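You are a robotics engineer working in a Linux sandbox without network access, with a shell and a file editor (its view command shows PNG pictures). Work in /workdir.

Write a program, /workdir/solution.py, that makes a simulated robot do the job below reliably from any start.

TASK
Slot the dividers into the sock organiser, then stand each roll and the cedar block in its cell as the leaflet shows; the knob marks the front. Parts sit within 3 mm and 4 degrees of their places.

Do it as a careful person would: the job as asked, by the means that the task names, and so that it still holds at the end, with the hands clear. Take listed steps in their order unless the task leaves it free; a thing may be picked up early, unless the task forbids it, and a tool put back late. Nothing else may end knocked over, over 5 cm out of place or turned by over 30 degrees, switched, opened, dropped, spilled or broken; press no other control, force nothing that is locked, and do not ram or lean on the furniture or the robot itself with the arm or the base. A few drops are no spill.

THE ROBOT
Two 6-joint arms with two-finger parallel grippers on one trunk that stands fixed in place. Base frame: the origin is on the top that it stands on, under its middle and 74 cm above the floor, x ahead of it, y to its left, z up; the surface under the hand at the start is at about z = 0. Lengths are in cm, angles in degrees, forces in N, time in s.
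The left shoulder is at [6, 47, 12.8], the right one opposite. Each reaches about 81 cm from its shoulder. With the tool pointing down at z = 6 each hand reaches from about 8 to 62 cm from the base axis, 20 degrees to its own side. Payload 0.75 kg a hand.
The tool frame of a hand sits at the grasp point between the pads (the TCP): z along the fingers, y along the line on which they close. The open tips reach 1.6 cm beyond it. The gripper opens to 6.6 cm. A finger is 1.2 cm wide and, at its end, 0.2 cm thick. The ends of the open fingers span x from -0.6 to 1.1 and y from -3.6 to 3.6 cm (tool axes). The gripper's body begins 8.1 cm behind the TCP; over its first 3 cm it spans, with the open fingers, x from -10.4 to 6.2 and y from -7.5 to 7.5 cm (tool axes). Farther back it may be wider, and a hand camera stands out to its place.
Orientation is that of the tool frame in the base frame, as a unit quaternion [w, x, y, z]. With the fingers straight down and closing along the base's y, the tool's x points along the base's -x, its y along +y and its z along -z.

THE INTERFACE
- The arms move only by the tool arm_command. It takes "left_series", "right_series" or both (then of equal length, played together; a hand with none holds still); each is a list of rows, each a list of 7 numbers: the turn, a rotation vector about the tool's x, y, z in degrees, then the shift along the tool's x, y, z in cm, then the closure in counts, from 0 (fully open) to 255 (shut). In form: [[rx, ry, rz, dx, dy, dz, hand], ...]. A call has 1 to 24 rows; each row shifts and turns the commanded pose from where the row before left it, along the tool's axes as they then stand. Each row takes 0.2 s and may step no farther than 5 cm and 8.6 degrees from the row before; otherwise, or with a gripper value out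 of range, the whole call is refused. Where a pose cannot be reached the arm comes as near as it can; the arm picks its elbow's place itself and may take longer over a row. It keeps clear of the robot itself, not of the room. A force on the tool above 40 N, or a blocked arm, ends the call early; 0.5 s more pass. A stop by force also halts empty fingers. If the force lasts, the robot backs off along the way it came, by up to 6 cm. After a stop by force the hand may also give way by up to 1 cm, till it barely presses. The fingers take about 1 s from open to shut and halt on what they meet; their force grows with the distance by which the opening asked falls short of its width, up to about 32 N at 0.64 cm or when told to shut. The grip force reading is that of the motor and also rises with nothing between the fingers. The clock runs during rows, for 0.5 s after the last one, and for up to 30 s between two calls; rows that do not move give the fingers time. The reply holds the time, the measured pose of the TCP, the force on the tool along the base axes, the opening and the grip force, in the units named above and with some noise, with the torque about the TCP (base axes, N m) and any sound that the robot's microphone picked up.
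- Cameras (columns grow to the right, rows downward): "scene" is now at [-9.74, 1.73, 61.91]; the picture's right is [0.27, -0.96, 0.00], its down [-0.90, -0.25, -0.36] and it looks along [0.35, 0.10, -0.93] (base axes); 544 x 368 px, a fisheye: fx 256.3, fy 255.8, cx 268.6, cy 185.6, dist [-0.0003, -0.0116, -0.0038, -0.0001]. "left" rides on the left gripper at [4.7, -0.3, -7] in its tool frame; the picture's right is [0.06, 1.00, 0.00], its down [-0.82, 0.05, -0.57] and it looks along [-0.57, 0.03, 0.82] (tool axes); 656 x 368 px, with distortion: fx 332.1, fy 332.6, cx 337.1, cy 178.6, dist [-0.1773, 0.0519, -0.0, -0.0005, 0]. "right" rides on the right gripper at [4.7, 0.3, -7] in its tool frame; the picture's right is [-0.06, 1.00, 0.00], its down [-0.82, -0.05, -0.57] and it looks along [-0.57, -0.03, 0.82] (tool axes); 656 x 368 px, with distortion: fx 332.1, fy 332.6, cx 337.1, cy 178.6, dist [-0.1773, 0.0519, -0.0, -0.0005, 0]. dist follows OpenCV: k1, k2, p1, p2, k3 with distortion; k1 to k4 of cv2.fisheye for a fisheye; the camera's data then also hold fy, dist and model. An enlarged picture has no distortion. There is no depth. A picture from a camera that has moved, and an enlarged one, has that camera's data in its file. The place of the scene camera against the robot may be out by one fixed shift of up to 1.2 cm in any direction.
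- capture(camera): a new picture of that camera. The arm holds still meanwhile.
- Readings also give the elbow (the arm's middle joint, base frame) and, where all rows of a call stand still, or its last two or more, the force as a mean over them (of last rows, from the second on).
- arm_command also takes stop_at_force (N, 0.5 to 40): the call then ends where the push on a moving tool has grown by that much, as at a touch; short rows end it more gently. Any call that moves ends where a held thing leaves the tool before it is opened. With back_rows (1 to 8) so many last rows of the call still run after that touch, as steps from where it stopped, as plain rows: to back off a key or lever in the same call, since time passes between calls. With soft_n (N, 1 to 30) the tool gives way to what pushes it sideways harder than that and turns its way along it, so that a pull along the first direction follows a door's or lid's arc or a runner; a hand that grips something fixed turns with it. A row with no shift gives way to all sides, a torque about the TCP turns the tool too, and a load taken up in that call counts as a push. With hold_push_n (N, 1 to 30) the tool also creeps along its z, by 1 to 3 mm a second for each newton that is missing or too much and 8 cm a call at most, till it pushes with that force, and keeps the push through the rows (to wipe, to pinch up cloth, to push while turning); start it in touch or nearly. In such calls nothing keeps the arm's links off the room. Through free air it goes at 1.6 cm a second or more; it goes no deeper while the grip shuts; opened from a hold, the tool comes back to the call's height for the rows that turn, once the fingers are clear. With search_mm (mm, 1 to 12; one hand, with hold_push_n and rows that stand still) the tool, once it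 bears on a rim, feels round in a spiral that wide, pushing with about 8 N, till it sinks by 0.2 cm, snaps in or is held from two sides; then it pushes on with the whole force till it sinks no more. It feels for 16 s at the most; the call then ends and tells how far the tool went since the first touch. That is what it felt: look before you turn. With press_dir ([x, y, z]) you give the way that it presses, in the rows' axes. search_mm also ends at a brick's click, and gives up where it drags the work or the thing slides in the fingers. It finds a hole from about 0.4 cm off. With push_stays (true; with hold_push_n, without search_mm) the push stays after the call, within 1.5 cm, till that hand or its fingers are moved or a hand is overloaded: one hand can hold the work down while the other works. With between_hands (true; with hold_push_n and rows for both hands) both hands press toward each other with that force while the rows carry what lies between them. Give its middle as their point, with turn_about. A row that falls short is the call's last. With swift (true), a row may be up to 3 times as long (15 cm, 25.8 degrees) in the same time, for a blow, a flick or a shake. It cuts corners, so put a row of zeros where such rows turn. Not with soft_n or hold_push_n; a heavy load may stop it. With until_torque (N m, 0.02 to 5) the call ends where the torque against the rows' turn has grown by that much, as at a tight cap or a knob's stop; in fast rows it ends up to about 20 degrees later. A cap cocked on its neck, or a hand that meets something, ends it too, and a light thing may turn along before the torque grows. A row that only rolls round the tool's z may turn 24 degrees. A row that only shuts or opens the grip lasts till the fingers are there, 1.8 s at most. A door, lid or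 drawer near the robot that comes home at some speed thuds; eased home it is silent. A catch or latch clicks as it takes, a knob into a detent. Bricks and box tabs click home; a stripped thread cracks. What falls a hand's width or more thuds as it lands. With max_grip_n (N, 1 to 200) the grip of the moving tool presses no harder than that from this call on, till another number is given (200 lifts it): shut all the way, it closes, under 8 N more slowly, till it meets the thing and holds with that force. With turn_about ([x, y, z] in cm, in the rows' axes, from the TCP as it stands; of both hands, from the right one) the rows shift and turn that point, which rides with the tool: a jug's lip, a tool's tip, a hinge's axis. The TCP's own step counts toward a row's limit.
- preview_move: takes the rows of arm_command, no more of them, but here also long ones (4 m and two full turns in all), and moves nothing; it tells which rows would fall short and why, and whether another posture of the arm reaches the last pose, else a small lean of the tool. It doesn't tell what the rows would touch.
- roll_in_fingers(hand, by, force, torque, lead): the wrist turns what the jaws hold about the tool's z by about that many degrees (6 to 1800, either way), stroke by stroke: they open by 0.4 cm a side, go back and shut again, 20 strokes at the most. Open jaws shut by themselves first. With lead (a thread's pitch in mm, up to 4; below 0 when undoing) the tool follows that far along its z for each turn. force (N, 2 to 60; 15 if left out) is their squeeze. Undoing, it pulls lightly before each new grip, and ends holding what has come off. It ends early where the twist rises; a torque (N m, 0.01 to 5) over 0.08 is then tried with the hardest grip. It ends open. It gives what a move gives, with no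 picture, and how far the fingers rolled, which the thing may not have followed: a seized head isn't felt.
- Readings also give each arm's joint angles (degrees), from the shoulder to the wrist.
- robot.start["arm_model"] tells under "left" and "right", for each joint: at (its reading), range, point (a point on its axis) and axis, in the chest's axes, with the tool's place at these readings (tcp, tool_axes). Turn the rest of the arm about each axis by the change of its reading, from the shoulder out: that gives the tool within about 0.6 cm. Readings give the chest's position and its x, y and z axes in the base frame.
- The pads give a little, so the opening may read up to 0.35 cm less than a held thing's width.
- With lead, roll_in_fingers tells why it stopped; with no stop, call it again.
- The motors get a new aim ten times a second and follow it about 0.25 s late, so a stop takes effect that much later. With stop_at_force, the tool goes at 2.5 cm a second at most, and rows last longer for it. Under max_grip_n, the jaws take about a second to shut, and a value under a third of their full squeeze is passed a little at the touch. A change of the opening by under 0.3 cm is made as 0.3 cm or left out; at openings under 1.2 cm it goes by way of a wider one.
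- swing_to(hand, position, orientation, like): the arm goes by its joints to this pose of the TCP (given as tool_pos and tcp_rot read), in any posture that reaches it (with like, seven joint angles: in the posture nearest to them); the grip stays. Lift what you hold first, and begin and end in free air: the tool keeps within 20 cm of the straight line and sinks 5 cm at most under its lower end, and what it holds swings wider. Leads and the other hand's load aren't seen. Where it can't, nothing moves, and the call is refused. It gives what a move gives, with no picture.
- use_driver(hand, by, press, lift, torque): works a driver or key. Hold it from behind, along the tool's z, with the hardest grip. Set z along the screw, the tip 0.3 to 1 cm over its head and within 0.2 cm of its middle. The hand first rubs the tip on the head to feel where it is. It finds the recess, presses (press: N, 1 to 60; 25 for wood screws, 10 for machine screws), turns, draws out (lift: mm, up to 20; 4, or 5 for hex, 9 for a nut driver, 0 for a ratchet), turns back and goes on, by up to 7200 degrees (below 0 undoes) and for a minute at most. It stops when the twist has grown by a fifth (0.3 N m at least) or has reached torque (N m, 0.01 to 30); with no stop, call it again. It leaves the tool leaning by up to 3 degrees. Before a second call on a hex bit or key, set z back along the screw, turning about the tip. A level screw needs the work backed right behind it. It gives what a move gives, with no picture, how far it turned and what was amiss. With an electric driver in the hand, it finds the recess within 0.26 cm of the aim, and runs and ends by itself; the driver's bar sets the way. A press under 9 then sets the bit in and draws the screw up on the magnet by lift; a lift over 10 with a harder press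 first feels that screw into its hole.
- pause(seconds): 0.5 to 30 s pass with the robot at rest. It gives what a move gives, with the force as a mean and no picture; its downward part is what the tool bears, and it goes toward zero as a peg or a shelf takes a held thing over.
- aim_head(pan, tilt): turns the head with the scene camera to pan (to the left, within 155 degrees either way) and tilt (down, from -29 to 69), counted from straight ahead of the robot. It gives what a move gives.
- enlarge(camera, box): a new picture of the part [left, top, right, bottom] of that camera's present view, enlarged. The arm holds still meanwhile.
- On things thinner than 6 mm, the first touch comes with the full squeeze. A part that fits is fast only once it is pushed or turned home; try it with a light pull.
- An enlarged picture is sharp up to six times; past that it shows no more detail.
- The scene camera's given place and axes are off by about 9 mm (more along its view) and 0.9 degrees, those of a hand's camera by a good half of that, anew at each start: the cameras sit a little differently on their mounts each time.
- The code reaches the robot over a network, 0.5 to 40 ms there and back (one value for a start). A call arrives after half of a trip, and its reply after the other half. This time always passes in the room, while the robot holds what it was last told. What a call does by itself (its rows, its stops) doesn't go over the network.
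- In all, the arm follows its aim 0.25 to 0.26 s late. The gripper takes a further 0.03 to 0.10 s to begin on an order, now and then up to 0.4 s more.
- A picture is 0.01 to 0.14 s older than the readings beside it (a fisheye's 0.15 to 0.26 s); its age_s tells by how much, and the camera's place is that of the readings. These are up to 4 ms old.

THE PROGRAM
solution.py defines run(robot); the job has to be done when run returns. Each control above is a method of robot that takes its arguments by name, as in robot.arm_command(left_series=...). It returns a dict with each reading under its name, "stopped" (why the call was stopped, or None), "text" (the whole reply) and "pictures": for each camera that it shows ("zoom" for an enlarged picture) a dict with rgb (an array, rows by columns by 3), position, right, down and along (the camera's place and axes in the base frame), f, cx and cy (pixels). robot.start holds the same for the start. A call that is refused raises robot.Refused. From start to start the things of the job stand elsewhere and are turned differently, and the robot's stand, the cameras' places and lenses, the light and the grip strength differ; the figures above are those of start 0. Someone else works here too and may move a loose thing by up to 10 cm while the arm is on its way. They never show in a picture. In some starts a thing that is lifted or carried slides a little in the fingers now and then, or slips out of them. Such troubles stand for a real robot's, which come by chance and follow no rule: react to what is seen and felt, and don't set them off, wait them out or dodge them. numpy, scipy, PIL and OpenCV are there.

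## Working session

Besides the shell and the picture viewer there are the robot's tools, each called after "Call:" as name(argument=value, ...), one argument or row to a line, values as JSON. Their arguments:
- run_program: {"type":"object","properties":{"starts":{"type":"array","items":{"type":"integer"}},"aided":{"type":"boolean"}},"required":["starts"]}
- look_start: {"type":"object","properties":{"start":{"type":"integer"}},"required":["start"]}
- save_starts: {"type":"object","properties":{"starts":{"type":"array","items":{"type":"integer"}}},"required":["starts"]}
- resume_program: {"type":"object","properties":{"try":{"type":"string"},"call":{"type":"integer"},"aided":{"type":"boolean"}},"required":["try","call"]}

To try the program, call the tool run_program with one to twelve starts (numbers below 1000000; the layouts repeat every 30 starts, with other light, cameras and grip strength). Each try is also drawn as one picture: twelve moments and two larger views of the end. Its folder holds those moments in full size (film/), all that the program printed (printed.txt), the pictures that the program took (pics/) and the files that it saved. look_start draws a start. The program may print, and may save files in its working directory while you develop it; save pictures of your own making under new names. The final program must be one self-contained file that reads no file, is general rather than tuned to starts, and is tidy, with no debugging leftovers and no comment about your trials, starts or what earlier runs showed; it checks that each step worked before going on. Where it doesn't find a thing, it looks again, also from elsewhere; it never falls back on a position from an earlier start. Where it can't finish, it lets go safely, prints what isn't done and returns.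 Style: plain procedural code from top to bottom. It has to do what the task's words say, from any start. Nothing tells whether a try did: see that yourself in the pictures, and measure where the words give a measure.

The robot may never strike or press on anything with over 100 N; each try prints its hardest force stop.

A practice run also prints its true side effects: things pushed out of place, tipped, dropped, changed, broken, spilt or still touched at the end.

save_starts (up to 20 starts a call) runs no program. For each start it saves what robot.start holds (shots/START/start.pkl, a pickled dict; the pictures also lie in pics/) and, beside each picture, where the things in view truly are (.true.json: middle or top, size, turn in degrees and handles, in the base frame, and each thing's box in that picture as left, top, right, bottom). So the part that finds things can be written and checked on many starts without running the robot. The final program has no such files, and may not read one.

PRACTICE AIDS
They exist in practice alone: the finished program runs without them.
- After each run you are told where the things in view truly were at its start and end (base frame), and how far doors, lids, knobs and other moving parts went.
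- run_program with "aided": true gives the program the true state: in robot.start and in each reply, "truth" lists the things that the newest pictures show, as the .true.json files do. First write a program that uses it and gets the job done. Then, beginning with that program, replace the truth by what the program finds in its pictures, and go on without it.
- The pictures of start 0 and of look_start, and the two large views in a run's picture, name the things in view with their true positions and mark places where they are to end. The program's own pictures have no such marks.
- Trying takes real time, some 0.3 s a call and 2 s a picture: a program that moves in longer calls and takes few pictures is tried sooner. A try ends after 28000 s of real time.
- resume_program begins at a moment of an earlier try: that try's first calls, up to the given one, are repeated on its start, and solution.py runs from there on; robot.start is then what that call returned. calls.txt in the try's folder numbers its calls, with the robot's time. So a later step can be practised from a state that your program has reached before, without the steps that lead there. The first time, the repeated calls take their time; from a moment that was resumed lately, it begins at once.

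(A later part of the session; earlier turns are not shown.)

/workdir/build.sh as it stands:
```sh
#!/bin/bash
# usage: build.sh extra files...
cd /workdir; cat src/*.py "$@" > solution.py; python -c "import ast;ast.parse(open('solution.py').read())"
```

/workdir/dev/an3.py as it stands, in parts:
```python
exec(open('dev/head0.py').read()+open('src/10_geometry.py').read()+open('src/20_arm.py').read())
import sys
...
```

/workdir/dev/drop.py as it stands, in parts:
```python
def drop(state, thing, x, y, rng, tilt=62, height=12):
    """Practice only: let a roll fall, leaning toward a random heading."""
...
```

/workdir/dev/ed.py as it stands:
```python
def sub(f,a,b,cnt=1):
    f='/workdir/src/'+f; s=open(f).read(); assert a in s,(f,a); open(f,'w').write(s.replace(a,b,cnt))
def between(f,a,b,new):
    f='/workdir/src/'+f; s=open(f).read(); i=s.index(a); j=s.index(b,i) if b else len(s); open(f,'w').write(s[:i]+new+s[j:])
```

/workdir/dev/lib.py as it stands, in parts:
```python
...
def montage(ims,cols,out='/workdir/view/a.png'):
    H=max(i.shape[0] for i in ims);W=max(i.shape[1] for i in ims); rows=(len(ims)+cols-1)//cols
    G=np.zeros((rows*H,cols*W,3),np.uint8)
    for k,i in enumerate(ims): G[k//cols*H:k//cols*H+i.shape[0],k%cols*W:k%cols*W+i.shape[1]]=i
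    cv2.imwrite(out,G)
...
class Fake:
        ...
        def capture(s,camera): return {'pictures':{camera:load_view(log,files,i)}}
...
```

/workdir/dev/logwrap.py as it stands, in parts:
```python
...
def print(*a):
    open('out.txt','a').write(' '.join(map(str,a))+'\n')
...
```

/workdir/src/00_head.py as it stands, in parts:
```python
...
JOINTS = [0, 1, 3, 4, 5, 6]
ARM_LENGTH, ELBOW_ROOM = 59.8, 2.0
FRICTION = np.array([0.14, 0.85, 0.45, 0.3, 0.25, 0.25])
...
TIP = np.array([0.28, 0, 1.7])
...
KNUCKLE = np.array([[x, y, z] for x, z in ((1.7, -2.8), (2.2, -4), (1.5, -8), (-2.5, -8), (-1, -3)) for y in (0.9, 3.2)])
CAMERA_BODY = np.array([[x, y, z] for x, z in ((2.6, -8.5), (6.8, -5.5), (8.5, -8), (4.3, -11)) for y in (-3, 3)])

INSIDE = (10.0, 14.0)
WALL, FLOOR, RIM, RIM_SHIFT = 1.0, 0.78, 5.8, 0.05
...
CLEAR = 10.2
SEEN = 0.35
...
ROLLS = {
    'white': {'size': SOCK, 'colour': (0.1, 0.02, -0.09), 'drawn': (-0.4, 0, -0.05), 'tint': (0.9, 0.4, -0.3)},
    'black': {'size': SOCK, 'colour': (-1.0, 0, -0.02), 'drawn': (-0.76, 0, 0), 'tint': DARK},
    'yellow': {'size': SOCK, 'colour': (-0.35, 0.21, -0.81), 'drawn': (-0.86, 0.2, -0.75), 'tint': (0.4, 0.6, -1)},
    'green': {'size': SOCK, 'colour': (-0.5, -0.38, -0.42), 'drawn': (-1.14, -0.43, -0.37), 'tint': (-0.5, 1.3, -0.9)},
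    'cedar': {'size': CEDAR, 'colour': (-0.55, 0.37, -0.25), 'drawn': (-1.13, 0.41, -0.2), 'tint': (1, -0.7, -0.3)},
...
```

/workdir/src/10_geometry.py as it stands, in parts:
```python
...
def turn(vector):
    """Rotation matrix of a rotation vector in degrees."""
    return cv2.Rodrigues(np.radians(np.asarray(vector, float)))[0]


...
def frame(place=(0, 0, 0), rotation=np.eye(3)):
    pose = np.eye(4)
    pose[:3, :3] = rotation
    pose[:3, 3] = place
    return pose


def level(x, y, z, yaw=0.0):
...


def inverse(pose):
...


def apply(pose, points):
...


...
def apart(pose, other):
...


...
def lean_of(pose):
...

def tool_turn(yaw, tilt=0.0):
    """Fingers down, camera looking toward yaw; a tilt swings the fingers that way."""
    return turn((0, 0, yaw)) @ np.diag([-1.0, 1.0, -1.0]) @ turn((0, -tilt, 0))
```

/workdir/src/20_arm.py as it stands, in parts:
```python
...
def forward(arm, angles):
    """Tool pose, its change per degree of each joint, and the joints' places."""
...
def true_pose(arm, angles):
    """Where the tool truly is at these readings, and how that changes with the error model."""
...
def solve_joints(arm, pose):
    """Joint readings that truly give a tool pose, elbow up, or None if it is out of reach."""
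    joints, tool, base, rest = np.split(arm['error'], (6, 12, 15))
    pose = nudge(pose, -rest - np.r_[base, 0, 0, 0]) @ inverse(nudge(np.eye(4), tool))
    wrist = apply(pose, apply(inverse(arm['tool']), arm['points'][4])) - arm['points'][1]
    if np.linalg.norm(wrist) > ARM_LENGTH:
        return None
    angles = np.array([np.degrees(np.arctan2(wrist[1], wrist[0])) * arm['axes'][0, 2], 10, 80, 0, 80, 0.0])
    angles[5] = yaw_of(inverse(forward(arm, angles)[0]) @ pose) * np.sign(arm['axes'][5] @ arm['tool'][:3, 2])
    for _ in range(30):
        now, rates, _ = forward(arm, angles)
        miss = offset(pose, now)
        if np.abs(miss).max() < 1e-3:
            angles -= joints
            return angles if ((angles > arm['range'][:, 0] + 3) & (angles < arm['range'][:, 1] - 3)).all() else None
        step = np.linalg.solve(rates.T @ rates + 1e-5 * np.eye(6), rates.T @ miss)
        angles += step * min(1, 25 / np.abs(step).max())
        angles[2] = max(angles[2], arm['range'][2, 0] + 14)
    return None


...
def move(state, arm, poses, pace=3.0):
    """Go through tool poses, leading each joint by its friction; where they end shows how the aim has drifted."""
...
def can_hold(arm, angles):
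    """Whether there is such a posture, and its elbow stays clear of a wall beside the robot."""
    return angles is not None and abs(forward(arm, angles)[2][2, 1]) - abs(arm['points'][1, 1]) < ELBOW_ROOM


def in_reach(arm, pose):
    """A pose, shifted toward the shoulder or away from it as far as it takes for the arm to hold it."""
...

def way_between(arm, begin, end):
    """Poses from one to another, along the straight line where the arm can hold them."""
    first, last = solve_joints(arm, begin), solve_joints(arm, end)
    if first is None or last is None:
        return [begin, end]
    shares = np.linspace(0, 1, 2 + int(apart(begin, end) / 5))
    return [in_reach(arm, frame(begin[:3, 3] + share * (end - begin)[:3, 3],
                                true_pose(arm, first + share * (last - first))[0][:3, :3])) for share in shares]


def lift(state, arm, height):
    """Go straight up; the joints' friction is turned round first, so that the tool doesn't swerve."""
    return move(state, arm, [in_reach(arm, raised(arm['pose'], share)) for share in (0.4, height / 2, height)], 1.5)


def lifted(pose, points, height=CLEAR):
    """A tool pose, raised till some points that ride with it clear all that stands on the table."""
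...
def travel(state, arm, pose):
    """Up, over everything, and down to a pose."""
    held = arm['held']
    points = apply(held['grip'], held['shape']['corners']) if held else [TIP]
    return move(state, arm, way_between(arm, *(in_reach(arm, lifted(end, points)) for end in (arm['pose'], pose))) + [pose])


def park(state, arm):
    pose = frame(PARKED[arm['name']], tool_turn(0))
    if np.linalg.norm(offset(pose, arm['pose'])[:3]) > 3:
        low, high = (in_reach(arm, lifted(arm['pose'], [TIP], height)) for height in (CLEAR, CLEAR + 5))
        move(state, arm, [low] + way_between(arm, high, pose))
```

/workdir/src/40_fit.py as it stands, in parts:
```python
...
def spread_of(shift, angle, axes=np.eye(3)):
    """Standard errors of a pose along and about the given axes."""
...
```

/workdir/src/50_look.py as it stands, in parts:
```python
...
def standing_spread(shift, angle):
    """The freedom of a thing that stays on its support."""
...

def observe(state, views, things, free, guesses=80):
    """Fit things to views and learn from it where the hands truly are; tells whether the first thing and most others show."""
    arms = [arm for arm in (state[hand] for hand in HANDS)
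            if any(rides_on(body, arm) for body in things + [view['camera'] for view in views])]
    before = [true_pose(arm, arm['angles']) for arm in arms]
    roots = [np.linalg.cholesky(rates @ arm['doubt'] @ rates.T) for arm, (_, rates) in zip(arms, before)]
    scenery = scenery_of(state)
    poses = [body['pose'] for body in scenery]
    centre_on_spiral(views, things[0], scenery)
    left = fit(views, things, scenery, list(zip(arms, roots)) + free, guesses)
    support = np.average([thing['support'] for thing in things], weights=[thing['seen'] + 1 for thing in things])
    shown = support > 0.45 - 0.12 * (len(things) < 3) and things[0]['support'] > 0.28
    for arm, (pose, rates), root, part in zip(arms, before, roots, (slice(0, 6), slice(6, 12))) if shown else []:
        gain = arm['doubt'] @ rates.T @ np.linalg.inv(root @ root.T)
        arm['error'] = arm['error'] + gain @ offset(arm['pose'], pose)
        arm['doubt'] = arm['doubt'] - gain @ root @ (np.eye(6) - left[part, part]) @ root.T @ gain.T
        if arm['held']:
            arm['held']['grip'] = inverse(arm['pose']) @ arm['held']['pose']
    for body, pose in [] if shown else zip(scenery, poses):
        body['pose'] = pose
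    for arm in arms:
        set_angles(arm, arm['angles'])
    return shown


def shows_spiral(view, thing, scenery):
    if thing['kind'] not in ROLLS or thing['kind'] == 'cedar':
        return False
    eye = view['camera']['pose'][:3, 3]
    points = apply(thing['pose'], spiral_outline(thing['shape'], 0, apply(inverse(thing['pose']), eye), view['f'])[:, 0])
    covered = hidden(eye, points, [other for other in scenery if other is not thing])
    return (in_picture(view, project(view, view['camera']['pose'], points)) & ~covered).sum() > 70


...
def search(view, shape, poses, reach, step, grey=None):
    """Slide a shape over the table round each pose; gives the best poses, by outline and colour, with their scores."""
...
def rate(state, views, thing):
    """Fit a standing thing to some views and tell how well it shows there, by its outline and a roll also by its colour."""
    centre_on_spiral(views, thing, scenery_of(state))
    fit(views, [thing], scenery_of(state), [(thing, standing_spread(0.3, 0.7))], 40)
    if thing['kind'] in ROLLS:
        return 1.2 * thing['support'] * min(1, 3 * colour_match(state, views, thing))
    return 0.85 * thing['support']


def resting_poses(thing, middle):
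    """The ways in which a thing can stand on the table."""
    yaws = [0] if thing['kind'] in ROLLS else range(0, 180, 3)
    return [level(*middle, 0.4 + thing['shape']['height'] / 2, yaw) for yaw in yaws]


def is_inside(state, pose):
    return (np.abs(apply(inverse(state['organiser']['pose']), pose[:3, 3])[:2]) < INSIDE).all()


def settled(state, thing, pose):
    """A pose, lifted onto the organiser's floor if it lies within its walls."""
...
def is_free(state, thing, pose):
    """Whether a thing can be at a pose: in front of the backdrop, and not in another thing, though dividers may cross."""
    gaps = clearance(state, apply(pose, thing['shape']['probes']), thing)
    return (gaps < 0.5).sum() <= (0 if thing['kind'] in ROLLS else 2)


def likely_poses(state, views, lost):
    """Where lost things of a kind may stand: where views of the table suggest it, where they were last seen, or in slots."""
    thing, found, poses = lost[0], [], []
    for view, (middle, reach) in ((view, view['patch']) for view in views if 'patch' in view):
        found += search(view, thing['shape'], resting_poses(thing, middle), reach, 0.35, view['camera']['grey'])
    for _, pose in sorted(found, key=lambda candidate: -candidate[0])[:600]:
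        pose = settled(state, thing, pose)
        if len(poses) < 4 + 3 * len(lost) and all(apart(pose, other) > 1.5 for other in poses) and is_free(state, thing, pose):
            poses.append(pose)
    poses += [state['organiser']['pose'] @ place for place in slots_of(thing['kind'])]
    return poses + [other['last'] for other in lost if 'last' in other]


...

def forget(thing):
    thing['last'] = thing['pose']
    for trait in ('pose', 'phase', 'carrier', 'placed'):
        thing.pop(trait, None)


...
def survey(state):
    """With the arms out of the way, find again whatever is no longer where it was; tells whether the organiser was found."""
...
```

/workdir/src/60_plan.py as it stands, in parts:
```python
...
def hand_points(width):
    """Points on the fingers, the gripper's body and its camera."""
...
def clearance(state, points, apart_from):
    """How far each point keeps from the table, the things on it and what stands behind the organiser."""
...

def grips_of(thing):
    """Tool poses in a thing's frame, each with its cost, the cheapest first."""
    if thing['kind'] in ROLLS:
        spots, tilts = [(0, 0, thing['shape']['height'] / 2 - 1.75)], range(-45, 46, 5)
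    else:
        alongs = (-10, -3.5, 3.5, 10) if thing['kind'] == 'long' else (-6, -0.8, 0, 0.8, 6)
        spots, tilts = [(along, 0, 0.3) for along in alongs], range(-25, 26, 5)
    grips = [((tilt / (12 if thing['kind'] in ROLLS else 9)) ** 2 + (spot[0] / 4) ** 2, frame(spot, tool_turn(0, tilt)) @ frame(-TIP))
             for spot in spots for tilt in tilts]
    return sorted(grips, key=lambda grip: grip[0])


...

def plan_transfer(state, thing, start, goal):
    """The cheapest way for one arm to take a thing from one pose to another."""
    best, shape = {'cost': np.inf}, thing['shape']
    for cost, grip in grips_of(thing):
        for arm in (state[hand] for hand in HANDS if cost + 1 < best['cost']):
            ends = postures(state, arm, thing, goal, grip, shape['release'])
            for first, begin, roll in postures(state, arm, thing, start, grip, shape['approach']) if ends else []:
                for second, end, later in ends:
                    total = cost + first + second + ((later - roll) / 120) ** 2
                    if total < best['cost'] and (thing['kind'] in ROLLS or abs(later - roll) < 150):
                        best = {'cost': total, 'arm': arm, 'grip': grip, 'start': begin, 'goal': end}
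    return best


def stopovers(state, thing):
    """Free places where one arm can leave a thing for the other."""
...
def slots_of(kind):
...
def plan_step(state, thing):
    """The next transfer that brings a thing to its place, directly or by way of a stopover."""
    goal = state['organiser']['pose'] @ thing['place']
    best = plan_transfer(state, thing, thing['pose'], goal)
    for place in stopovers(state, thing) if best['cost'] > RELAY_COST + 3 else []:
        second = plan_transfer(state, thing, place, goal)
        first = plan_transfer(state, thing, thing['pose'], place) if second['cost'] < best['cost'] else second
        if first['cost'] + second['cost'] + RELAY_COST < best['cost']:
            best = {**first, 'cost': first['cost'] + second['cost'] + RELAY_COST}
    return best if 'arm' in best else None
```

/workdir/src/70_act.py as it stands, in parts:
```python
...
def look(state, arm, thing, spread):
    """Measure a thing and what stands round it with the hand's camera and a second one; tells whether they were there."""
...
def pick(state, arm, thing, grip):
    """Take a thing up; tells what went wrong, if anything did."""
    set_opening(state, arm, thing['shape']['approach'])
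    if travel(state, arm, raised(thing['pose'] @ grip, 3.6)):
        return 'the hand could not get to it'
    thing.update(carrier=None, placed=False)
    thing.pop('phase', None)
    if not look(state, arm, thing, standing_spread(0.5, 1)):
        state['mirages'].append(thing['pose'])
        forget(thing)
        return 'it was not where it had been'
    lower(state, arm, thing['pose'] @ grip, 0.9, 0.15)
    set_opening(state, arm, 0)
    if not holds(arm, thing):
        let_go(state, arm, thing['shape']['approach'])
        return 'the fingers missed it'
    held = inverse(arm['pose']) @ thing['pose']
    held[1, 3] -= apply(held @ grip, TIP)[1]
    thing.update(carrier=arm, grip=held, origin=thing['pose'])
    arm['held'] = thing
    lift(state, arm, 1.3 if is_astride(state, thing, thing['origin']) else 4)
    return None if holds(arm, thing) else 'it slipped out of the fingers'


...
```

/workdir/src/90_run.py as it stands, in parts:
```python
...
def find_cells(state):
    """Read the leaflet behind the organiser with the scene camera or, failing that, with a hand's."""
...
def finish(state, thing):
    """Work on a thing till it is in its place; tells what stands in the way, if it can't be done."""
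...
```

View /workdir/view/a.png

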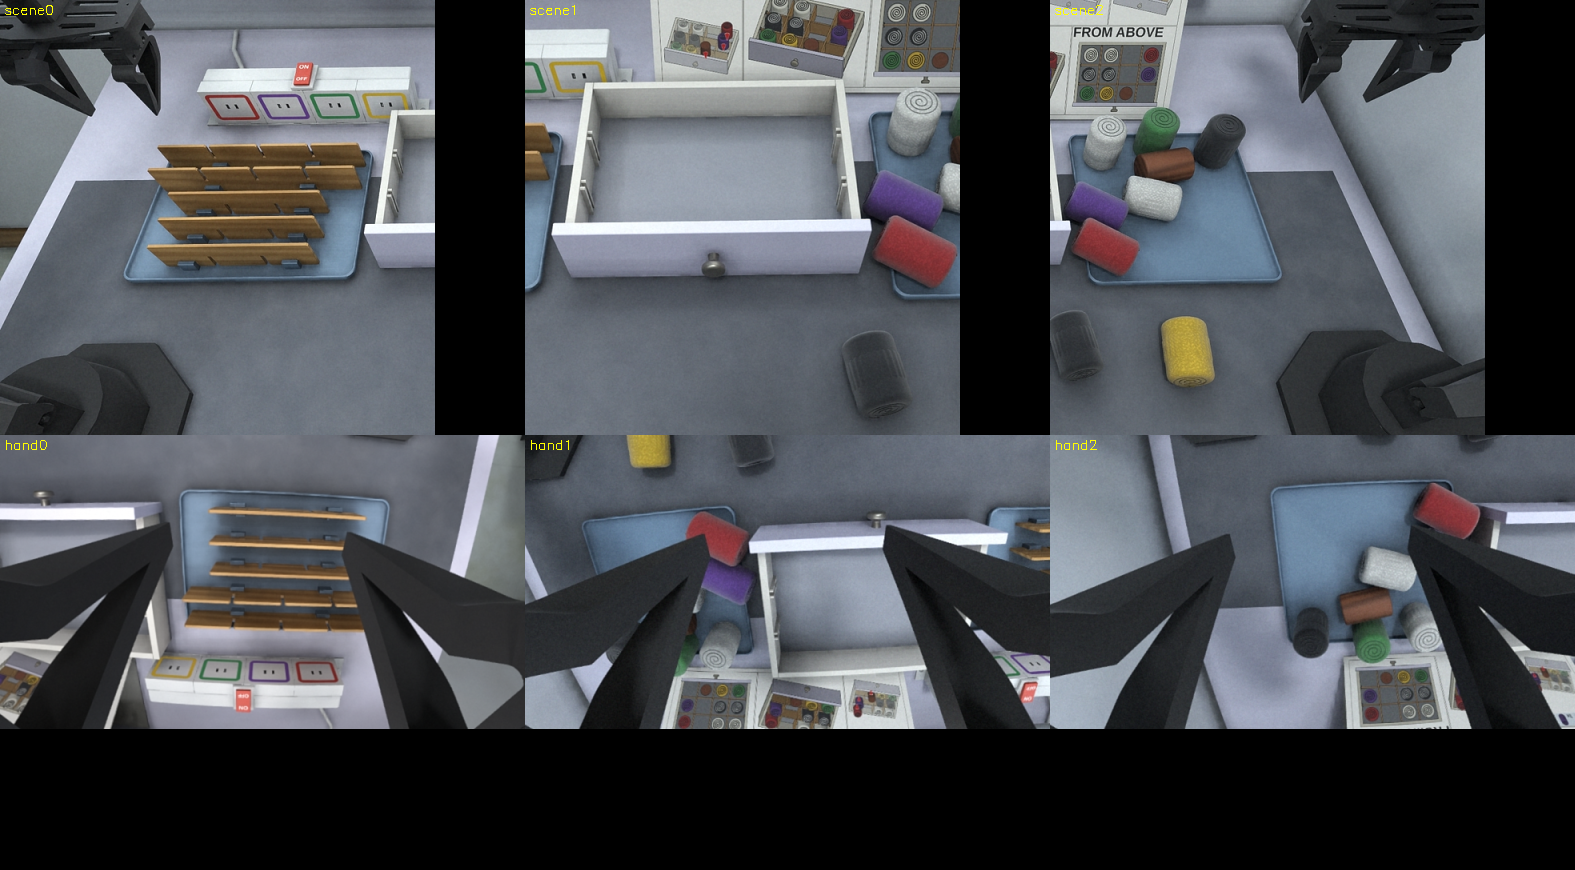

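```bash
cd /workdir && d=runs/037_start13; grep "DROP\|rate" $d/out.txt | cut -c1-130 | grep -v "rate long\|rate short" | awk '/DROP/ || ($NF>0.3)' | tail -24; python3 - <<'EOF'
import cv2,numpy as np
d='runs/037_start13/'
a=cv2.imread(d+'hand1.png')[0:70,110:330]; b=cv2.imread(d+'scene2.png')[180:500,0:240]; c=cv2.imread(d+'hand2.png')[50:250,380:600]
f=lambda i,s:cv2.resize(cv2.convertScaleAbs(i,alpha=1.4),None,fx=s,fy=s,interpolation=cv2.INTER_CUBIC)
exec(open('dev/lib.py').read()); montage([f(a,2.4),f(b,1.7),f(c,2.4)],3)
EOF
```

```text
  rate yellow est [ -9.03 -40.62   4.  ] lean 0.0 err [ 1.34 -1.42  0.  ] tilt 0 0.34
  rate green est [  5.96 -30.92   4.  ] lean 0.0 err [-0.07  0.08  0.  ] tilt 0 1.01
  rate green est [  7.74 -31.87   4.  ] lean 0.0 err [ 1.71 -0.87  0.  ] tilt 0 0.35
  rate cedar est [ -2.15 -30.96   3.9 ] lean 0.0 err [0.02 0.04 0.  ] tilt 0 1.17
  rate cedar est [ -0.31 -32.09   3.9 ] lean 0.0 err [ 1.86 -1.09  0.  ] tilt 0 0.34
  rate cedar est [ -3.69 -29.98   3.9 ] lean 0.0 err [-1.52  1.02  0.  ] tilt 0 0.33
  rate purple est [-10.34 -22.78   4.2 ] lean 0.0 err [0.03 0.02 0.  ] tilt 0 0.72
  rate purple est [-10.57 -22.63   4.2 ] lean 0.0 err [-0.2   0.17  0.  ] tilt 0 0.51
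  rate purple est [-10.57 -22.62   4.2 ] lean 0.0 err [-0.2   0.18  0.  ] tilt 0 0.5
  rate red est [ -2.17 -22.76   4.2 ] lean 0.0 err [0.   0.04 0.  ] tilt 0 1.01
  rate red est [ -0.51 -23.64   4.2 ] lean 0.0 err [ 1.67 -0.84  0.  ] tilt 0 0.35
  rate red est [ -2.36 -22.67   4.2 ] lean 0.0 err [-0.19  0.13  0.  ] tilt 0 0.71
DROP 42 black 14 -6.0 197.3470907958933 6.228176564780892 None
DROP 60 yellow 15 -18.0 175.83453086866515 6.161752956102939 None
DROP 78 red 26.769217666169023 -19.733597059190732 170.45974073868427 6.240833055888187 None
DROP 96 cedar 26.995150250505095 -36.10074203202141 126.96743332660714 6.1250147208774885 None
DROP 113 white 35.07900887032877 -27.787112190330937 258.7166122672741 6.319834333723126 None
  rate white est [  6.03 -22.73   4.  ] lean 0.0 err [0.   0.07 0.  ] tilt 0 0.84
  rate black est [  5.94 -39.09   4.  ] lean 0.0 err [-0.09  0.11  0.  ] tilt 0 0.95
  rate white est [10.17 29.9   4.  ] lean 0.0 err [ 4.84 -3.1   1.1 ] tilt 0 0.45
  rate white est [10.28 22.68  4.  ] lean 0.0 err [  4.96 -10.32   1.1 ] tilt 0 0.38
  rate green est [  7.4  -30.34   4.  ] lean 0.0 err [-0.03  0.06  0.  ] tilt 0 0.79
  rate green est [  9.39 -31.3    4.  ] lean 0.0 err [ 1.97 -0.9   0.  ] tilt 0 0.41
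  rate green est [  5.72 -29.49   4.  ] lean 0.0 err [-1.7   0.91  0.  ] tilt 0 0.34
```

View /workdir/view/a.png

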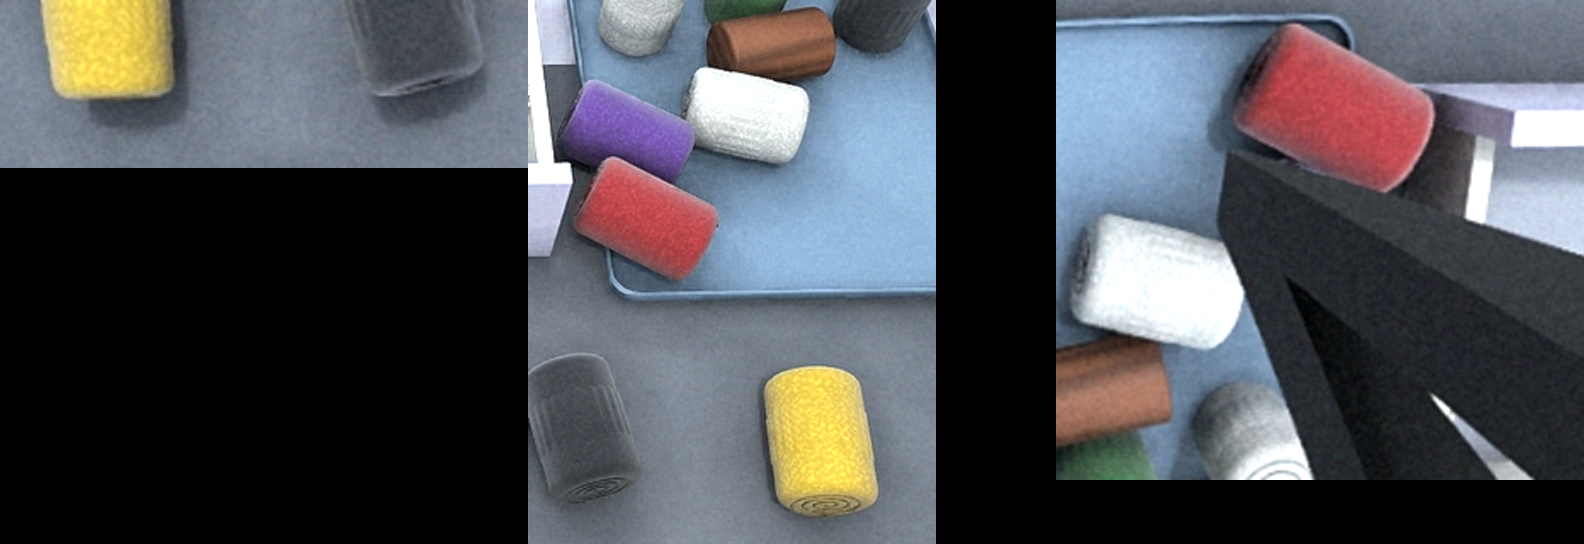

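```bash
cd /workdir && python3 - <<'EOF'
exec(open('dev/ed.py').read())
sub('00_head.py',"""CAMERA_BODY = np.array([[x, y, z] for x, z in ((2.6, -8.5), (6.8, -5.5), (8.5, -8), (4.3, -11)) for y in (-3, 3)])
""","""CAMERA_BODY = np.array([[x, y, z] for x, z in ((2.6, -8.5), (6.8, -5.5), (8.5, -8), (4.3, -11)) for y in (-3, 3)])
HAND_CORNERS = np.array([TIP, *CAMERA_BODY, *([x, y, -8.1] for x in (-10.4, 6.2) for y in (-7.5, 7.5))])
""")
sub('10_geometry.py','''def tool_turn(''','''def is_fallen(pose):
    return abs(pose[2, 2]) < 0.7


def tool_turn(''')
sub('20_arm.py','''    """Whether there is such a posture, and its elbow stays clear of a wall beside the robot."""
    return angles is not None and abs(forward(arm, angles)[2][2, 1]) - abs(arm['points'][1, 1]) < ELBOW_ROOM
''','''    """Whether there is such a posture, and its elbow and wrist stay clear of a wall beside the robot."""
    return angles is not None and np.abs(forward(arm, angles)[2][2:5, 1]).max() - abs(arm['points'][1, 1]) < ELBOW_ROOM
''')
between('20_arm.py','def way_between(','def lift(','''def way_between(arm, begin, end, points=HAND_CORNERS):
    """Poses from one to another, over everything and along the straight line where the arm can hold them."""
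    first, last = solve_joints(arm, begin), solve_joints(arm, end)
    if first is None or last is None:
        return [begin, end]
    shares = np.linspace(0, 1, 2 + int(max(apart(begin, end) / 5, np.abs(last - first)[3:5].max() / 20)))
    poses = [frame(begin[:3, 3] + share * (end - begin)[:3, 3], true_pose(arm, first + share * (last - first))[0][:3, :3])
             for share in shares]
    return [in_reach(arm, lifted(pose, points)) for pose in poses]


''')
sub('20_arm.py','''    points = apply(held['grip'], held['shape']['corners']) if held else [TIP]
    return move(state, arm, way_between(arm, *(in_reach(arm, lifted(end, points)) for end in (arm['pose'], pose))) + [pose])
''','''    points = np.vstack([HAND_CORNERS, apply(held['grip'], held['shape']['corners'])]) if held else HAND_CORNERS
    begin, end = (in_reach(arm, lifted(end, points)) for end in (arm['pose'], pose))
    return move(state, arm, way_between(arm, begin, end, points) + [pose])
''')
sub('20_arm.py',"lifted(arm['pose'], [TIP], height)","lifted(arm['pose'], HAND_CORNERS, height)")
sub('50_look.py','''def observe(''','''def resting_spread(thing, shift, angle):
    """The freedom of a thing at rest; a fallen roll may lie askew on a tray's rim."""
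    return spread_of((shift, shift, 0.25), 6) if is_fallen(thing['pose']) else standing_spread(shift, angle)


def observe(''')
sub('50_look.py',"if thing['kind'] not in ROLLS or thing['kind'] == 'cedar':","if thing['kind'] not in ROLLS or thing['kind'] == 'cedar' or is_fallen(thing['pose']):")
sub('50_look.py','"""Fit a standing thing to','"""Fit a resting thing to')
sub('50_look.py',"[(thing, standing_spread(0.3, 0.7))], 40)","[(thing, resting_spread(thing, 0.3, 0.7))], 40)")
between('50_look.py','def resting_poses(','def is_inside(','''def resting_poses(thing, middle, fallen):
    """The ways in which a thing can stand on the table, or a roll can lie there."""
    if fallen:
        return [level(*middle, 0.4 + thing['shape']['radius'], yaw) @ frame(rotation=turn((0, 90, 0))) for yaw in range(0, 180, 15)]
    yaws = [0] if thing['kind'] in ROLLS else range(0, 180, 3)
    return [level(*middle, 0.4 + thing['shape']['height'] / 2, yaw) for yaw in yaws]


''')
sub('50_look.py','''    return (gaps < 0.5).sum() <= (0 if thing['kind'] in ROLLS else 2)
''','''    return (gaps < 0.5).sum() <= (0 if thing['kind'] in ROLLS else 2) and not (is_fallen(pose) and is_inside(state, pose))
''')
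between('50_look.py','def likely_poses(','def forget(','''def likely_poses(state, views, lost, fallen):
    """Where views of the table suggest that lost things of a kind stand, or lie."""
    thing, found, poses = lost[0], [], []
    for view, (middle, reach) in ((view, view['patch']) for view in views if 'patch' in view):
        found += search(view, thing['shape'], resting_poses(thing, middle, fallen), reach, 0.35, view['camera']['grey'])
    for _, pose in sorted(found, key=lambda candidate: -candidate[0])[:600]:
        pose = settled(state, thing, pose)
        if len(poses) < 4 + 3 * len(lost) and all(apart(pose, other) > 1.5 for other in poses) and is_free(state, thing, pose):
            poses.append(pose)
    return poses


def find_things(state, views):
    """Look for the things without a pose, also in slots and where they were last seen; a roll that was lost may have fallen.

    A pose at which a closer look has found nothing counts for less.
    """
    for kind in dict.fromkeys(thing['kind'] for thing in state['things'] if 'pose' not in thing):
        lost = [thing for thing in state['things'] if thing['kind'] == kind and 'pose' not in thing]
        last = [thing['last'] for thing in lost if 'last' in thing]
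        poses = likely_poses(state, views, lost, False) + [state['organiser']['pose'] @ place for place in slots_of(kind)] + last
        poses += likely_poses(state, views, lost, True) if last and kind in ROLLS else []
        trials = [{'kind': kind, 'shape': lost[0]['shape'], 'pose': pose} for pose in poses]
        for trial in trials:
            rating, fallen = rate(state, views, trial), is_fallen(trial['pose'])
            doubts = sum(apart(trial['pose'], pose) < 1.5 and is_fallen(pose) == fallen for pose in state['mirages'])
            trial['rating'] = rating * 0.7 ** (doubts + fallen)
        for trial in sorted(trials, key=lambda trial: -trial['rating']):
            if lost and trial['rating'] > SEEN and is_free(state, trial, trial['pose']):
                lost.sort(key=lambda thing: apart(thing.get('last', trial['pose']), trial['pose']))
                lost.pop(0).update(trial)


''')
between('60_plan.py','def grips_of(','def plan_transfer(','''def grips_of(thing, fallen):
    """Tool poses in a thing's frame, each with its cost, the cheapest first; a fallen roll is taken aslant, to be stood up."""
    end = thing['shape']['height'] / 2 - 1.75
    if fallen:
        grips = [(((abs(tilt) - 60) / 12) ** 2, (0.5 * np.sign(tilt), 0, end), tilt) for tilt in (-55, -50, -45, 45, 50, 55, 60, 65)]
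    elif thing['kind'] in ROLLS:
        grips = [((tilt / 12) ** 2, (0, 0, end), tilt) for tilt in range(-45, 46, 5)]
    else:
        alongs = (-10, -3.5, 3.5, 10) if thing['kind'] == 'long' else (-6, -0.8, 0, 0.8, 6)
        grips = [((tilt / 9) ** 2 + (along / 4) ** 2, (along, 0, 0.3), tilt) for along in alongs for tilt in range(-25, 26, 5)]
    return [(cost, frame(spot, tool_turn(0, tilt)) @ frame(-TIP)) for cost, spot, tilt in sorted(grips)]


def postures(state, arm, thing, pose, grip, width):
    """The ways to have a grip on a thing at a pose: cost, the pose with the thing turned alike, and the wrist's roll."""
    load, points, found = apply(inverse(grip), thing['shape']['corners']), hand_points(width), []
    ends = [pose, pose @ frame(rotation=turn((180, 0, 0)))] if is_fallen(pose) else [pose]
    for turned in (end @ level(0, 0, 0, yaw) for end in ends for yaw in range(0, 360, 15 if thing['kind'] in ROLLS else 180)):
        tool = turned @ grip
        high = solve_joints(arm, lifted(tool, load, CLEAR + 1)) if tool[2, 2] < -0.4 and abs(tool[2, 1]) < 0.3 else None
        low = solve_joints(arm, tool) if can_hold(arm, high) else None
        gap = clearance(state, apply(tool, points), thing).min() if can_hold(arm, low) and low[4] > WRIST_BEND else 0
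        if gap > 0.1:
            found.append(((low[5] / 70) ** 2 + (25 / high[2]) ** 4 + 0.4 / min(gap, 1.5), turned, low[5]))
    return found


''')
sub('60_plan.py',"grips_of(thing):\n        for arm","grips_of(thing, is_fallen(start)):\n        for arm")
sub('60_plan.py',"    best = plan_transfer(state, thing, thing['pose'], goal)\n","    best = {'cost': np.inf} if is_fallen(thing['pose']) else plan_transfer(state, thing, thing['pose'], goal)\n")
sub('00_head.py',"ARM_LENGTH, ELBOW_ROOM = 59.8, 2.0","ARM_LENGTH, ELBOW_ROOM, WRIST_BEND = 59.8, 2.0, 25")
sub('70_act.py',"look(state, arm, thing, standing_spread(0.5, 1))","look(state, arm, thing, resting_spread(thing, 0.5, 1))")
EOF
cat > dev/feas.py <<'EOF'
exec(open('dev/lib.py').read())
from multiprocessing import Pool
d=sys.argv[1]
i=sorted(int(f[-8:-4]) for f in glob.glob(d+'/look*.pkl'))[0]
st,arm,thing,sp=pickle.load(open(f'{d}/look{i:04d}.pkl','rb'))
t=[t for t in st['things'] if t['kind']=='yellow'][0]
st['things']=[st['organiser'],t]; print(st['organiser']['pose'][:3,3],len(stopovers(st,t)))
def row(p):
    x,y=p; s=''
    for yaw in range(0,180,20):
        t['pose']=frame((x,y,2.9),turn((0,0,yaw))@turn((0,90,0))); best={'cost':np.inf}
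        for place in stopovers(st,t):
            b=plan_transfer(st,t,t['pose'],place)
            if b['cost']<best['cost']: best=b
        if 'arm' in best:
            g=best['grip']; a=solve_joints(best['arm'],best['start']@g); b=solve_joints(best['arm'],best['goal']@g)
            s+=f" {best['arm']['name'][0]}{np.degrees(np.arctan2(g[0,2],-g[2,2])):3.0f}/{best['cost']:4.1f}/{b[3]:3.0f},{b[4]:2.0f}"
        else: s+=' '+'.'*16
    return str(p).ljust(10)+s
t0=time.time()
for s in Pool(4).map(row,((14,-15),(14,0),(22,-22),(30,-22),(43,-22),(22,-36),(33,-36),(44,-36),(30,-46),(42,-46))): print(s)
print(time.time()-t0)
EOF
nproc; python3 dev/feas.py runs/037_start13; python3 dev/feas.py runs/036_start0
```

```text
2
[36.78  3.2   0.  ] 3
(14, -15)  r 65/ 4.2/-65,88 r-55/ 4.3/121,27 r-55/ 3.9/121,27 r 65/ 5.0/-65,88 l-55/ 1.5/-32,104 l-55/ 1.3/-32,104 l-55/ 2.0/-32,104 l-55/ 2.7/127,28 r 50/ 3.6/-68,36
(14, 0)    l-55/ 3.9/127,28 l-55/ 4.6/127,28 r-55/ 4.8/-82,37 r-55/ 4.2/-82,37 l-55/ 2.9/-32,104 r-55/ 2.9/-82,37 l-55/ 2.7/127,28 l-55/ 3.1/127,28 l-55/ 3.5/127,28
(22, -22)  r 50/ 3.5/-68,36 r 60/ 4.0/-60,86 r 65/ 4.5/-65,88 ................ ................ r-55/ 3.7/-100,36 l-50/ 2.5/-29,100 l-50/ 3.2/ 43,94 r 50/ 3.5/-68,36
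(30, -22)  r 50/ 3.5/-68,36 r-55/ 3.6/121,27 r 65/ 4.3/-65,88 r-55/ 2.9/-100,36 r-55/ 3.2/-100,36 r 50/ 3.6/-68,36 r 50/ 3.6/-68,36 r 50/ 3.6/-68,36 r 50/ 3.5/-68,36
(43, -22)  r-55/ 3.3/121,27 r-55/ 2.9/121,27 r-55/ 2.2/-100,36 r-55/ 2.7/-100,36 r-55/ 3.4/-100,36 r 65/ 4.8/-65,88 r 65/ 6.4/-65,88 r-55/ 6.3/121,27 r-55/ 4.2/121,27
(22, -36)  r 50/ 3.5/-68,36 r 50/ 3.6/-68,36 r 50/ 3.6/-68,36 r 50/ 3.7/-68,36 r 50/ 3.8/-68,36 r 50/ 3.8/-68,36 r 60/ 3.7/-60,86 r 50/ 3.5/-68,36 r 50/ 3.5/-68,36
(33, -36)  r 50/ 3.6/-68,36 r 55/ 3.7/-70,53 r 50/ 3.7/-68,36 r 50/ 3.6/-68,36 r 60/ 3.8/-60,86 r 65/ 4.0/-65,88 r 60/ 3.7/-60,86 r 60/ 3.7/-60,86 r 55/ 3.8/-70,53
(44, -36)  r-55/ 3.2/121,27 r-45/ 5.7/-33,105 r-55/ 2.9/-100,36 r 50/ 3.7/-68,36 r 60/ 3.9/-60,86 r 50/ 4.4/-68,36 r 50/ 4.6/-68,36 r-55/ 3.9/121,27 r-55/ 3.6/121,27
(30, -46)  r 50/ 3.6/-68,36 r 50/ 3.7/-68,36 r 50/ 3.8/-68,36 r 50/ 3.9/-68,36 r 50/ 4.0/-68,36 r 50/ 4.1/-68,36 r-55/ 4.8/121,27 ................ r 50/ 3.6/-68,36
(42, -46)  r 65/11.2/139,29 ................ ................ ................ r 60/ 4.9/-60,86 r 50/ 4.4/-68,36 r-55/ 4.2/121,27 r-55/ 3.8/121,27 r-55/ 3.4/121,27
140.49239802360535
[31.98  2.05  0.  ] 3
(14, -15)  r 50/ 4.8/-65,39 r-55/ 4.9/-114,29 r-55/ 4.4/-114,29 ................ r 65/ 6.1/-59,91 l-55/ 1.3/-116,31 l-55/ 1.9/-116,31 l-55/ 2.8/-116,31 l-50/ 4.3/ 43,89
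(14, 0)    l-55/ 4.4/-116,31 r-55/ 5.0/-94,25 r-55/ 4.4/-94,25 r-55/ 3.9/-94,25 r 65/12.2/158,28 l 65/15.3/-59,83 l-55/ 2.9/-116,31 l-55/ 3.4/-116,31 l-55/ 3.9/-116,31
(22, -22)  r 50/ 4.0/-65,39 r 60/ 4.3/-55,89 r 65/ 4.8/-59,91 ................ ................ r-55/ 3.3/-114,29 r-55/ 3.7/-114,29 r 50/ 4.0/-65,39 r 50/ 4.0/-65,39
(30, -22)  r 65/ 4.4/-59,91 r-55/ 4.0/-114,29 ................ r-55/ 2.5/-114,29 r-55/ 2.9/-114,29 r-55/ 3.3/-114,29 r-55/ 3.7/-114,29 r-55/ 4.2/-114,29 r 65/ 4.8/-59,91
(43, -22)  r-55/ 3.9/-114,29 r-55/ 3.0/-114,29 r 55/ 6.3/-64,56 r-50/ 4.6/-35,98 ................ ................ r-55/ 8.2/-114,29 r 65/ 6.7/-59,91 r-55/ 4.9/-114,29
(22, -36)  r 50/ 4.0/-65,39 r 50/ 4.0/-65,39 r-55/ 2.5/-114,29 r-55/ 3.3/-114,29 r 50/ 4.2/-65,39 r 50/ 4.3/-65,39 r 60/ 4.1/-55,89 r 50/ 4.0/-65,39 r 50/ 3.9/-65,39
(33, -36)  ................ r 65/ 7.5/-59,91 r 45/ 4.4/-53,39 r-55/ 3.6/-114,29 r 60/ 4.2/-55,89 r 65/ 4.4/-59,91 r 50/ 4.6/-65,39 r-55/ 5.2/-114,29 r-55/ 4.7/-114,29
(44, -36)  r-55/ 3.4/-114,29 r 60/ 6.7/-55,89 r 45/ 4.8/-53,39 ................ ................ ................ ................ r 50/ 5.1/-65,39 r-55/ 4.4/-114,29
(30, -46)  r 60/ 4.5/-55,89 r 65/ 4.6/-59,91 r 60/ 4.4/-55,89 r 50/ 4.3/-65,39 r 50/ 4.4/-65,39 r 50/ 4.5/-65,39 r-55/ 5.6/-114,29 ................ r-55/ 6.6/-114,29
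(42, -46)  r 65/11.4/158,28 ................ ................ ................ ................ r 55/ 5.3/-64,56 r 50/ 4.9/-65,39 r-55/ 4.9/-114,29 r-55/ 3.8/-114,29
154.15660524368286
```

```bash
cd /workdir && python3 - <<'EOF'
exec(open('dev/ed.py').read())
sub('20_arm.py',"        angles[2] = max(angles[2], arm['range'][2, 0] + 14)\n","        angles[[2, 4]] = np.maximum(angles[[2, 4]], (arm['range'][2, 0] + 14, 5))\n")
EOF
cat > dev/drop2.py <<'EOF'


def fill(state, dividers, rolls):
    rng = np.random.default_rng(int(abs(state['organiser']['pose'][1, 3]) * 1000))
    for roll, cell in zip(rolls, find_cells(state) or []):
        roll['place'] = level(*cell, FLOOR + roll['shape']['height'] / 2)
    for roll in [rolls[k] for k in DROPPED]:
        state['mirages'] = []
        if 'pose' in roll and not is_fallen(roll['pose']):
            drop(state, roll, *roll['pose'][:2, 3], rng, 62, 18)
        survey(state)
        print('TRUE', [(t['name'][:8], t['centre'], t.get('yaw'), t.get('tilt')) for t in state['robot'].capture(camera='scene').get('truth', []) if t.get('tilt', 0) > 5])
        print('SEEN', [(t['kind'], t['pose'][:3, 3], round(np.degrees(np.arctan2(*t['pose'][1::-1, 2]))), round(lean_of(t['pose']))) for t in rolls if 'pose' in t and is_fallen(t['pose'])])
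        roll['trouble'] = finish(state, roll)
        print('FINISHED', roll['kind'], roll['trouble'])
    survey(state)
DROPPED = (4, 2, 7, 6)
EOF
./build.sh dev/logwrap.py dev/hooks.py dev/drop.py dev/drop2.py
```

```text
(no output)
```

Call:
run_program(
  starts=[13],
  aided=true,
)

```text
start 13: the program ran to its end; ended at 371 s after 249 calls; force stops 0; side effects: none; picture: runs/038_start13/film.png
truly, at the start (base frame, cm): sock organiser middle [36.5, 2.0, 4.4], turned -90.0 degrees; long divider middle [43.0, 35.0, 2.9], turned -90.0 degrees; long divider middle [39.0, 35.0, 2.9], turned -90.0 degrees; short divider middle [35.0, 35.0, 2.9], turned -90.0 degrees; short divider middle [31.0, 35.0, 2.9], turned -90.0 degrees; short divider middle [27.0, 35.0, 2.9], turned -90.0 degrees; sock roll middle [35.5, -37.2, 4.0], turned -90.0 degrees; sock roll middle [43.7, -20.8, 4.0], turned -90.0 degrees; sock roll middle [27.3, -29.0, 4.0], turned -90.0 degrees; sock roll middle [43.7, -37.2, 4.0], turned -90.0 degrees; sock roll middle [43.7, -29.0, 4.0], turned -90.0 degrees; sock roll middle [27.3, -37.2, 4.0], turned -90.0 degrees; rolled tie middle [35.5, -20.8, 4.2], turned -90.0 degrees; rolled tie middle [27.3, -20.8, 4.2], turned -90.0 degrees; cedar block middle [35.5, -29.0, 3.9], turned -90.0 degrees; sock tray middle [35.5, -29.0, 0.6], turned -90.0 degrees
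truly, at the end (base frame, cm): sock organiser middle [36.5, 2.0, 4.4], turned -90.0 degrees; long divider middle [43.0, 35.0, 2.9], turned -90.0 degrees; long divider middle [39.0, 35.0, 2.9], turned -90.0 degrees; short divider middle [35.0, 35.0, 2.9], turned -90.0 degrees; short divider middle [31.0, 35.0, 2.9], turned -90.0 degrees; short divider middle [27.0, 35.0, 2.9], turned -90.0 degrees; sock roll middle [35.6, -37.1, 4.0], turned -90.0 degrees; sock roll middle [43.7, -20.8, 4.0], turned -90.0 degrees; sock roll middle [27.3, -29.0, 4.0], turned -90.0 degrees; sock roll middle [49.2, -44.5, 2.6], turned 138.0 degrees; sock roll middle [43.7, -29.0, 4.0], turned -90.0 degrees; sock roll middle [31.9, -43.0, 3.3], turned 164.0 degrees; rolled tie middle [35.5, -20.8, 4.2], turned -90.0 degrees; rolled tie middle [37.6, -8.5, 4.6], turned 31.0 degrees; cedar block middle [30.9, -1.5, 4.3], turned -108.0 degrees; divider tray middle [35.0, 35.0, 1.0], turned -90.0 degrees
truly, parts that move: socket bar switch turns from -6 (shut) to 6 (open) degrees: -6 at the start, -6 to -6 on the way, -6 at the end
```

```bash
cd /workdir && cat > dev/sum3.py <<'EOF'
import sys,glob,re
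for d in sorted(glob.glob('runs/'+sys.argv[1]+'*')):
    print('##',d); dropping=False
    L=[l.rstrip() for l in open(d+'/out.txt')]
    for i,l in enumerate(L):
        if l.startswith(('TRUE','SEEN','DROP','NO','=====','RESULT','FINISHED','STOP','SOUND','LOOKFAIL','PUT_B','HAND_V','cpu')) or (len(sys.argv)>2 and l.startswith('look')):
            print('  ',re.sub(r'\s+',' ',l.replace('array',''))[:190])
EOF
python3 dev/sum3.py 038 v
```

```text
## runs/038_start13
   look 31 yellow est [-10.34 -39.13 4. ] lean 0.0 err [0.03 0.07 0. ] tilt 0 sup 0.79
   DROP 38 yellow 26.979201708719696 -36.06952981318045 134.71853681175412 13.058257472304756 None
   TRUE [('sock rol', [31.9, -43.0, 3.3], 164.0, 109)]
   SEEN [('yellow', ([ 32.09, -42.12, 2.82]), 73, 87)]
   ===== 51 yellow None
   RESULT 51 no hand can reach it None yellow est [ -5.34 -45.25 2.82] lean 87.3 err [ 0.44 -0.25 -0.48] tilt 109
   FINISHED yellow no hand can reach it
   look 55 black est [ 6. -39.13 4. ] lean 0.0 err [-0.03 0.07 0. ] tilt 0 sup 0.71
   DROP 62 black 43.26546343831338 -35.76514512522551 133.94071083743955 14.070130805253406 None
   TRUE [('sock rol', [49.2, -44.5, 2.6], 138.0, 90), ('sock rol', [31.9, -43.0, 3.3], 164.0, 109)]
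   SEEN [('yellow', ([ 32.09, -42.13, 2.77]), 72, 86)]
   ===== 75 black r c4.7 al0.0 ti20 yaw30>61 [ 34. -42.]>[37. 7.]
   LOOKFAIL 79 black est [ -3.34 -44.79 4. ] lean 0.0 err [2.44 0.21 0.7 ] tilt 109 sup 0.22
   RESULT 79 it was not where it had been None no pose
   ===== 86 black r c3.8 al0.0 ti20 yaw0>61 [ 46. -40.]>[37. 7.]
   LOOKFAIL 90 black est [ 9. -43.33 4. ] lean 0.0 err [-2.52 3.17 1.4 ] tilt 90 sup 0.23
   RESULT 90 it was not where it had been None no pose
   ===== 97 black None
   RESULT 97 no hand can reach it None black est [ 10.03 -45.64 2.95] lean 90.1 err [-1.5 0.86 0.35] tilt 90
   FINISHED black no hand can reach it
   look 101 purple est [-10.36 -22.77 4.2 ] lean 0.0 err [0.01 0.03 0. ] tilt 0 sup 0.68
   DROP 109 purple 26.754692015421096 -19.69816253533576 285.0058034953386 12.808450810242423 None
   TRUE [('sock rol', [49.2, -44.5, 2.6], 138.0, 90), ('sock rol', [31.9, -43.0, 3.3], 164.0, 109), ('rolled t', [19.0, -19.7, 2.6], -169.0, 90)]
   SEEN [('black', ([ 47.5 , -42.31, 2.98]), 76, 91), ('yellow', ([ 32.18, -42.22, 2.64]), 72, 85), ('purple', ([ 18.36, -18.67, 2.73]), 102, 90)]
   ===== 122 purple l c8.5 al-0.5 ti-55 yaw112>136 [ 18. -19.]>[18. 3.]
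   look 127 purple est [-18.66 -21.68 2.6 ] lean 89.7 err [ 0.02 0.02 -0. ] tilt 90 sup 0.59
   look 140 purple est [-19.25 -0.3 11.53] lean 0.4 err [ 0.03 -0. 0.13] tilt 1 sup 0.67 slid [ 0. 0.09 -0.21]
   look 150 purple est [-19.04 -0.03 4.87] lean 0.5 err [ 0.03 -0.03 0.07] tilt 1 sup 0.70 slid [-0.01 0.01 -0.08]
   look 157 purple est [-18.97 0.06 3.83] lean 0.1 err [ 0.1 -0.04 0.03] tilt 0 sup 0.79
   RESULT 157 None False purple est [-18.97 0.06 3.83] lean 0.1 err [ 0.1 -0.04 0.03] tilt 0
   ===== 157 purple r c0.9 al0.0 ti0 yaw61>46 [18. 3.]>[37. -7.]
   look 164 purple est [-18.98 0.07 3.83] lean 0.1 err [ 0.1 -0.03 0.03] tilt 0 sup 0.76
   look 173 purple est [ 0.14 -10.71 11.22] lean 0.7 err [ 0.02 -0.01 0.02] tilt 1 sup 0.67 slid [-0.05 0.05 -0.01]
   look 181 purple est [ -0.06 -10.46 5.78] lean 0.3 err [ 0.02 -0.06 -0.02] tilt 0 sup 0.67 slid [ 0. -0. 0.]
   look 188 purple est [ -0.04 -10.48 4.58] lean 0.2 err [ 0.03 0.02 -0.02] tilt 0 sup 0.72
   RESULT 188 None True purple est [ -0.04 -10.48 4.58] lean 0.2 err [ 0.03 0.02 -0.02] tilt 0
   FINISHED purple None
   look 192 cedar est [ -2.23 -30.96 3.9 ] lean 0.0 err [-0.06 0.04 0. ] tilt 0 sup 0.92
   DROP 199 cedar 35.04597581136353 -27.746515590800545 292.0748192633485 14.000157212840959 None
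   TRUE [('sock rol', [49.2, -44.5, 2.6], 138.0, 90), ('sock rol', [31.9, -43.0, 3.3], 164.0, 109)]
   SEEN [('black', ([ 47.56, -42.33, 3.01]), 76, 91), ('yellow', ([ 32.2 , -42.25, 2.59]), 73, 85)]
   ===== 211 cedar r c1.4 al0.0 ti0 yaw30>16 [ 35. -28.]>[30. -0.]
   look 215 cedar est [ -2.28 -30.7 3.9 ] lean 0.0 err [-0. 0.1 0. ] tilt 0 sup 0.92
   look 225 cedar est [-6.54 -3.64 10.51] lean 1.0 err [ 0.04 0.06 -0.09] tilt 1 sup 0.91 slid [-0.07 0.03 0. ]
   look 234 cedar est [-6.75 -3.52 5.42] lean 0.3 err [ 0.02 -0.02 -0.08] tilt 0 sup 0.76 slid [ 0. -0. 0.05]
   look 242 cedar est [-6.74 -3.48 4.28] lean 0.1 err [ 0.04 0.02 -0.02] tilt 0 sup 0.78
   RESULT 242 None True cedar est [-6.74 -3.48 4.28] lean 0.1 err [ 0.04 0.02 -0.02] tilt 0
   FINISHED cedar None
   cpu 76 wall 237
```

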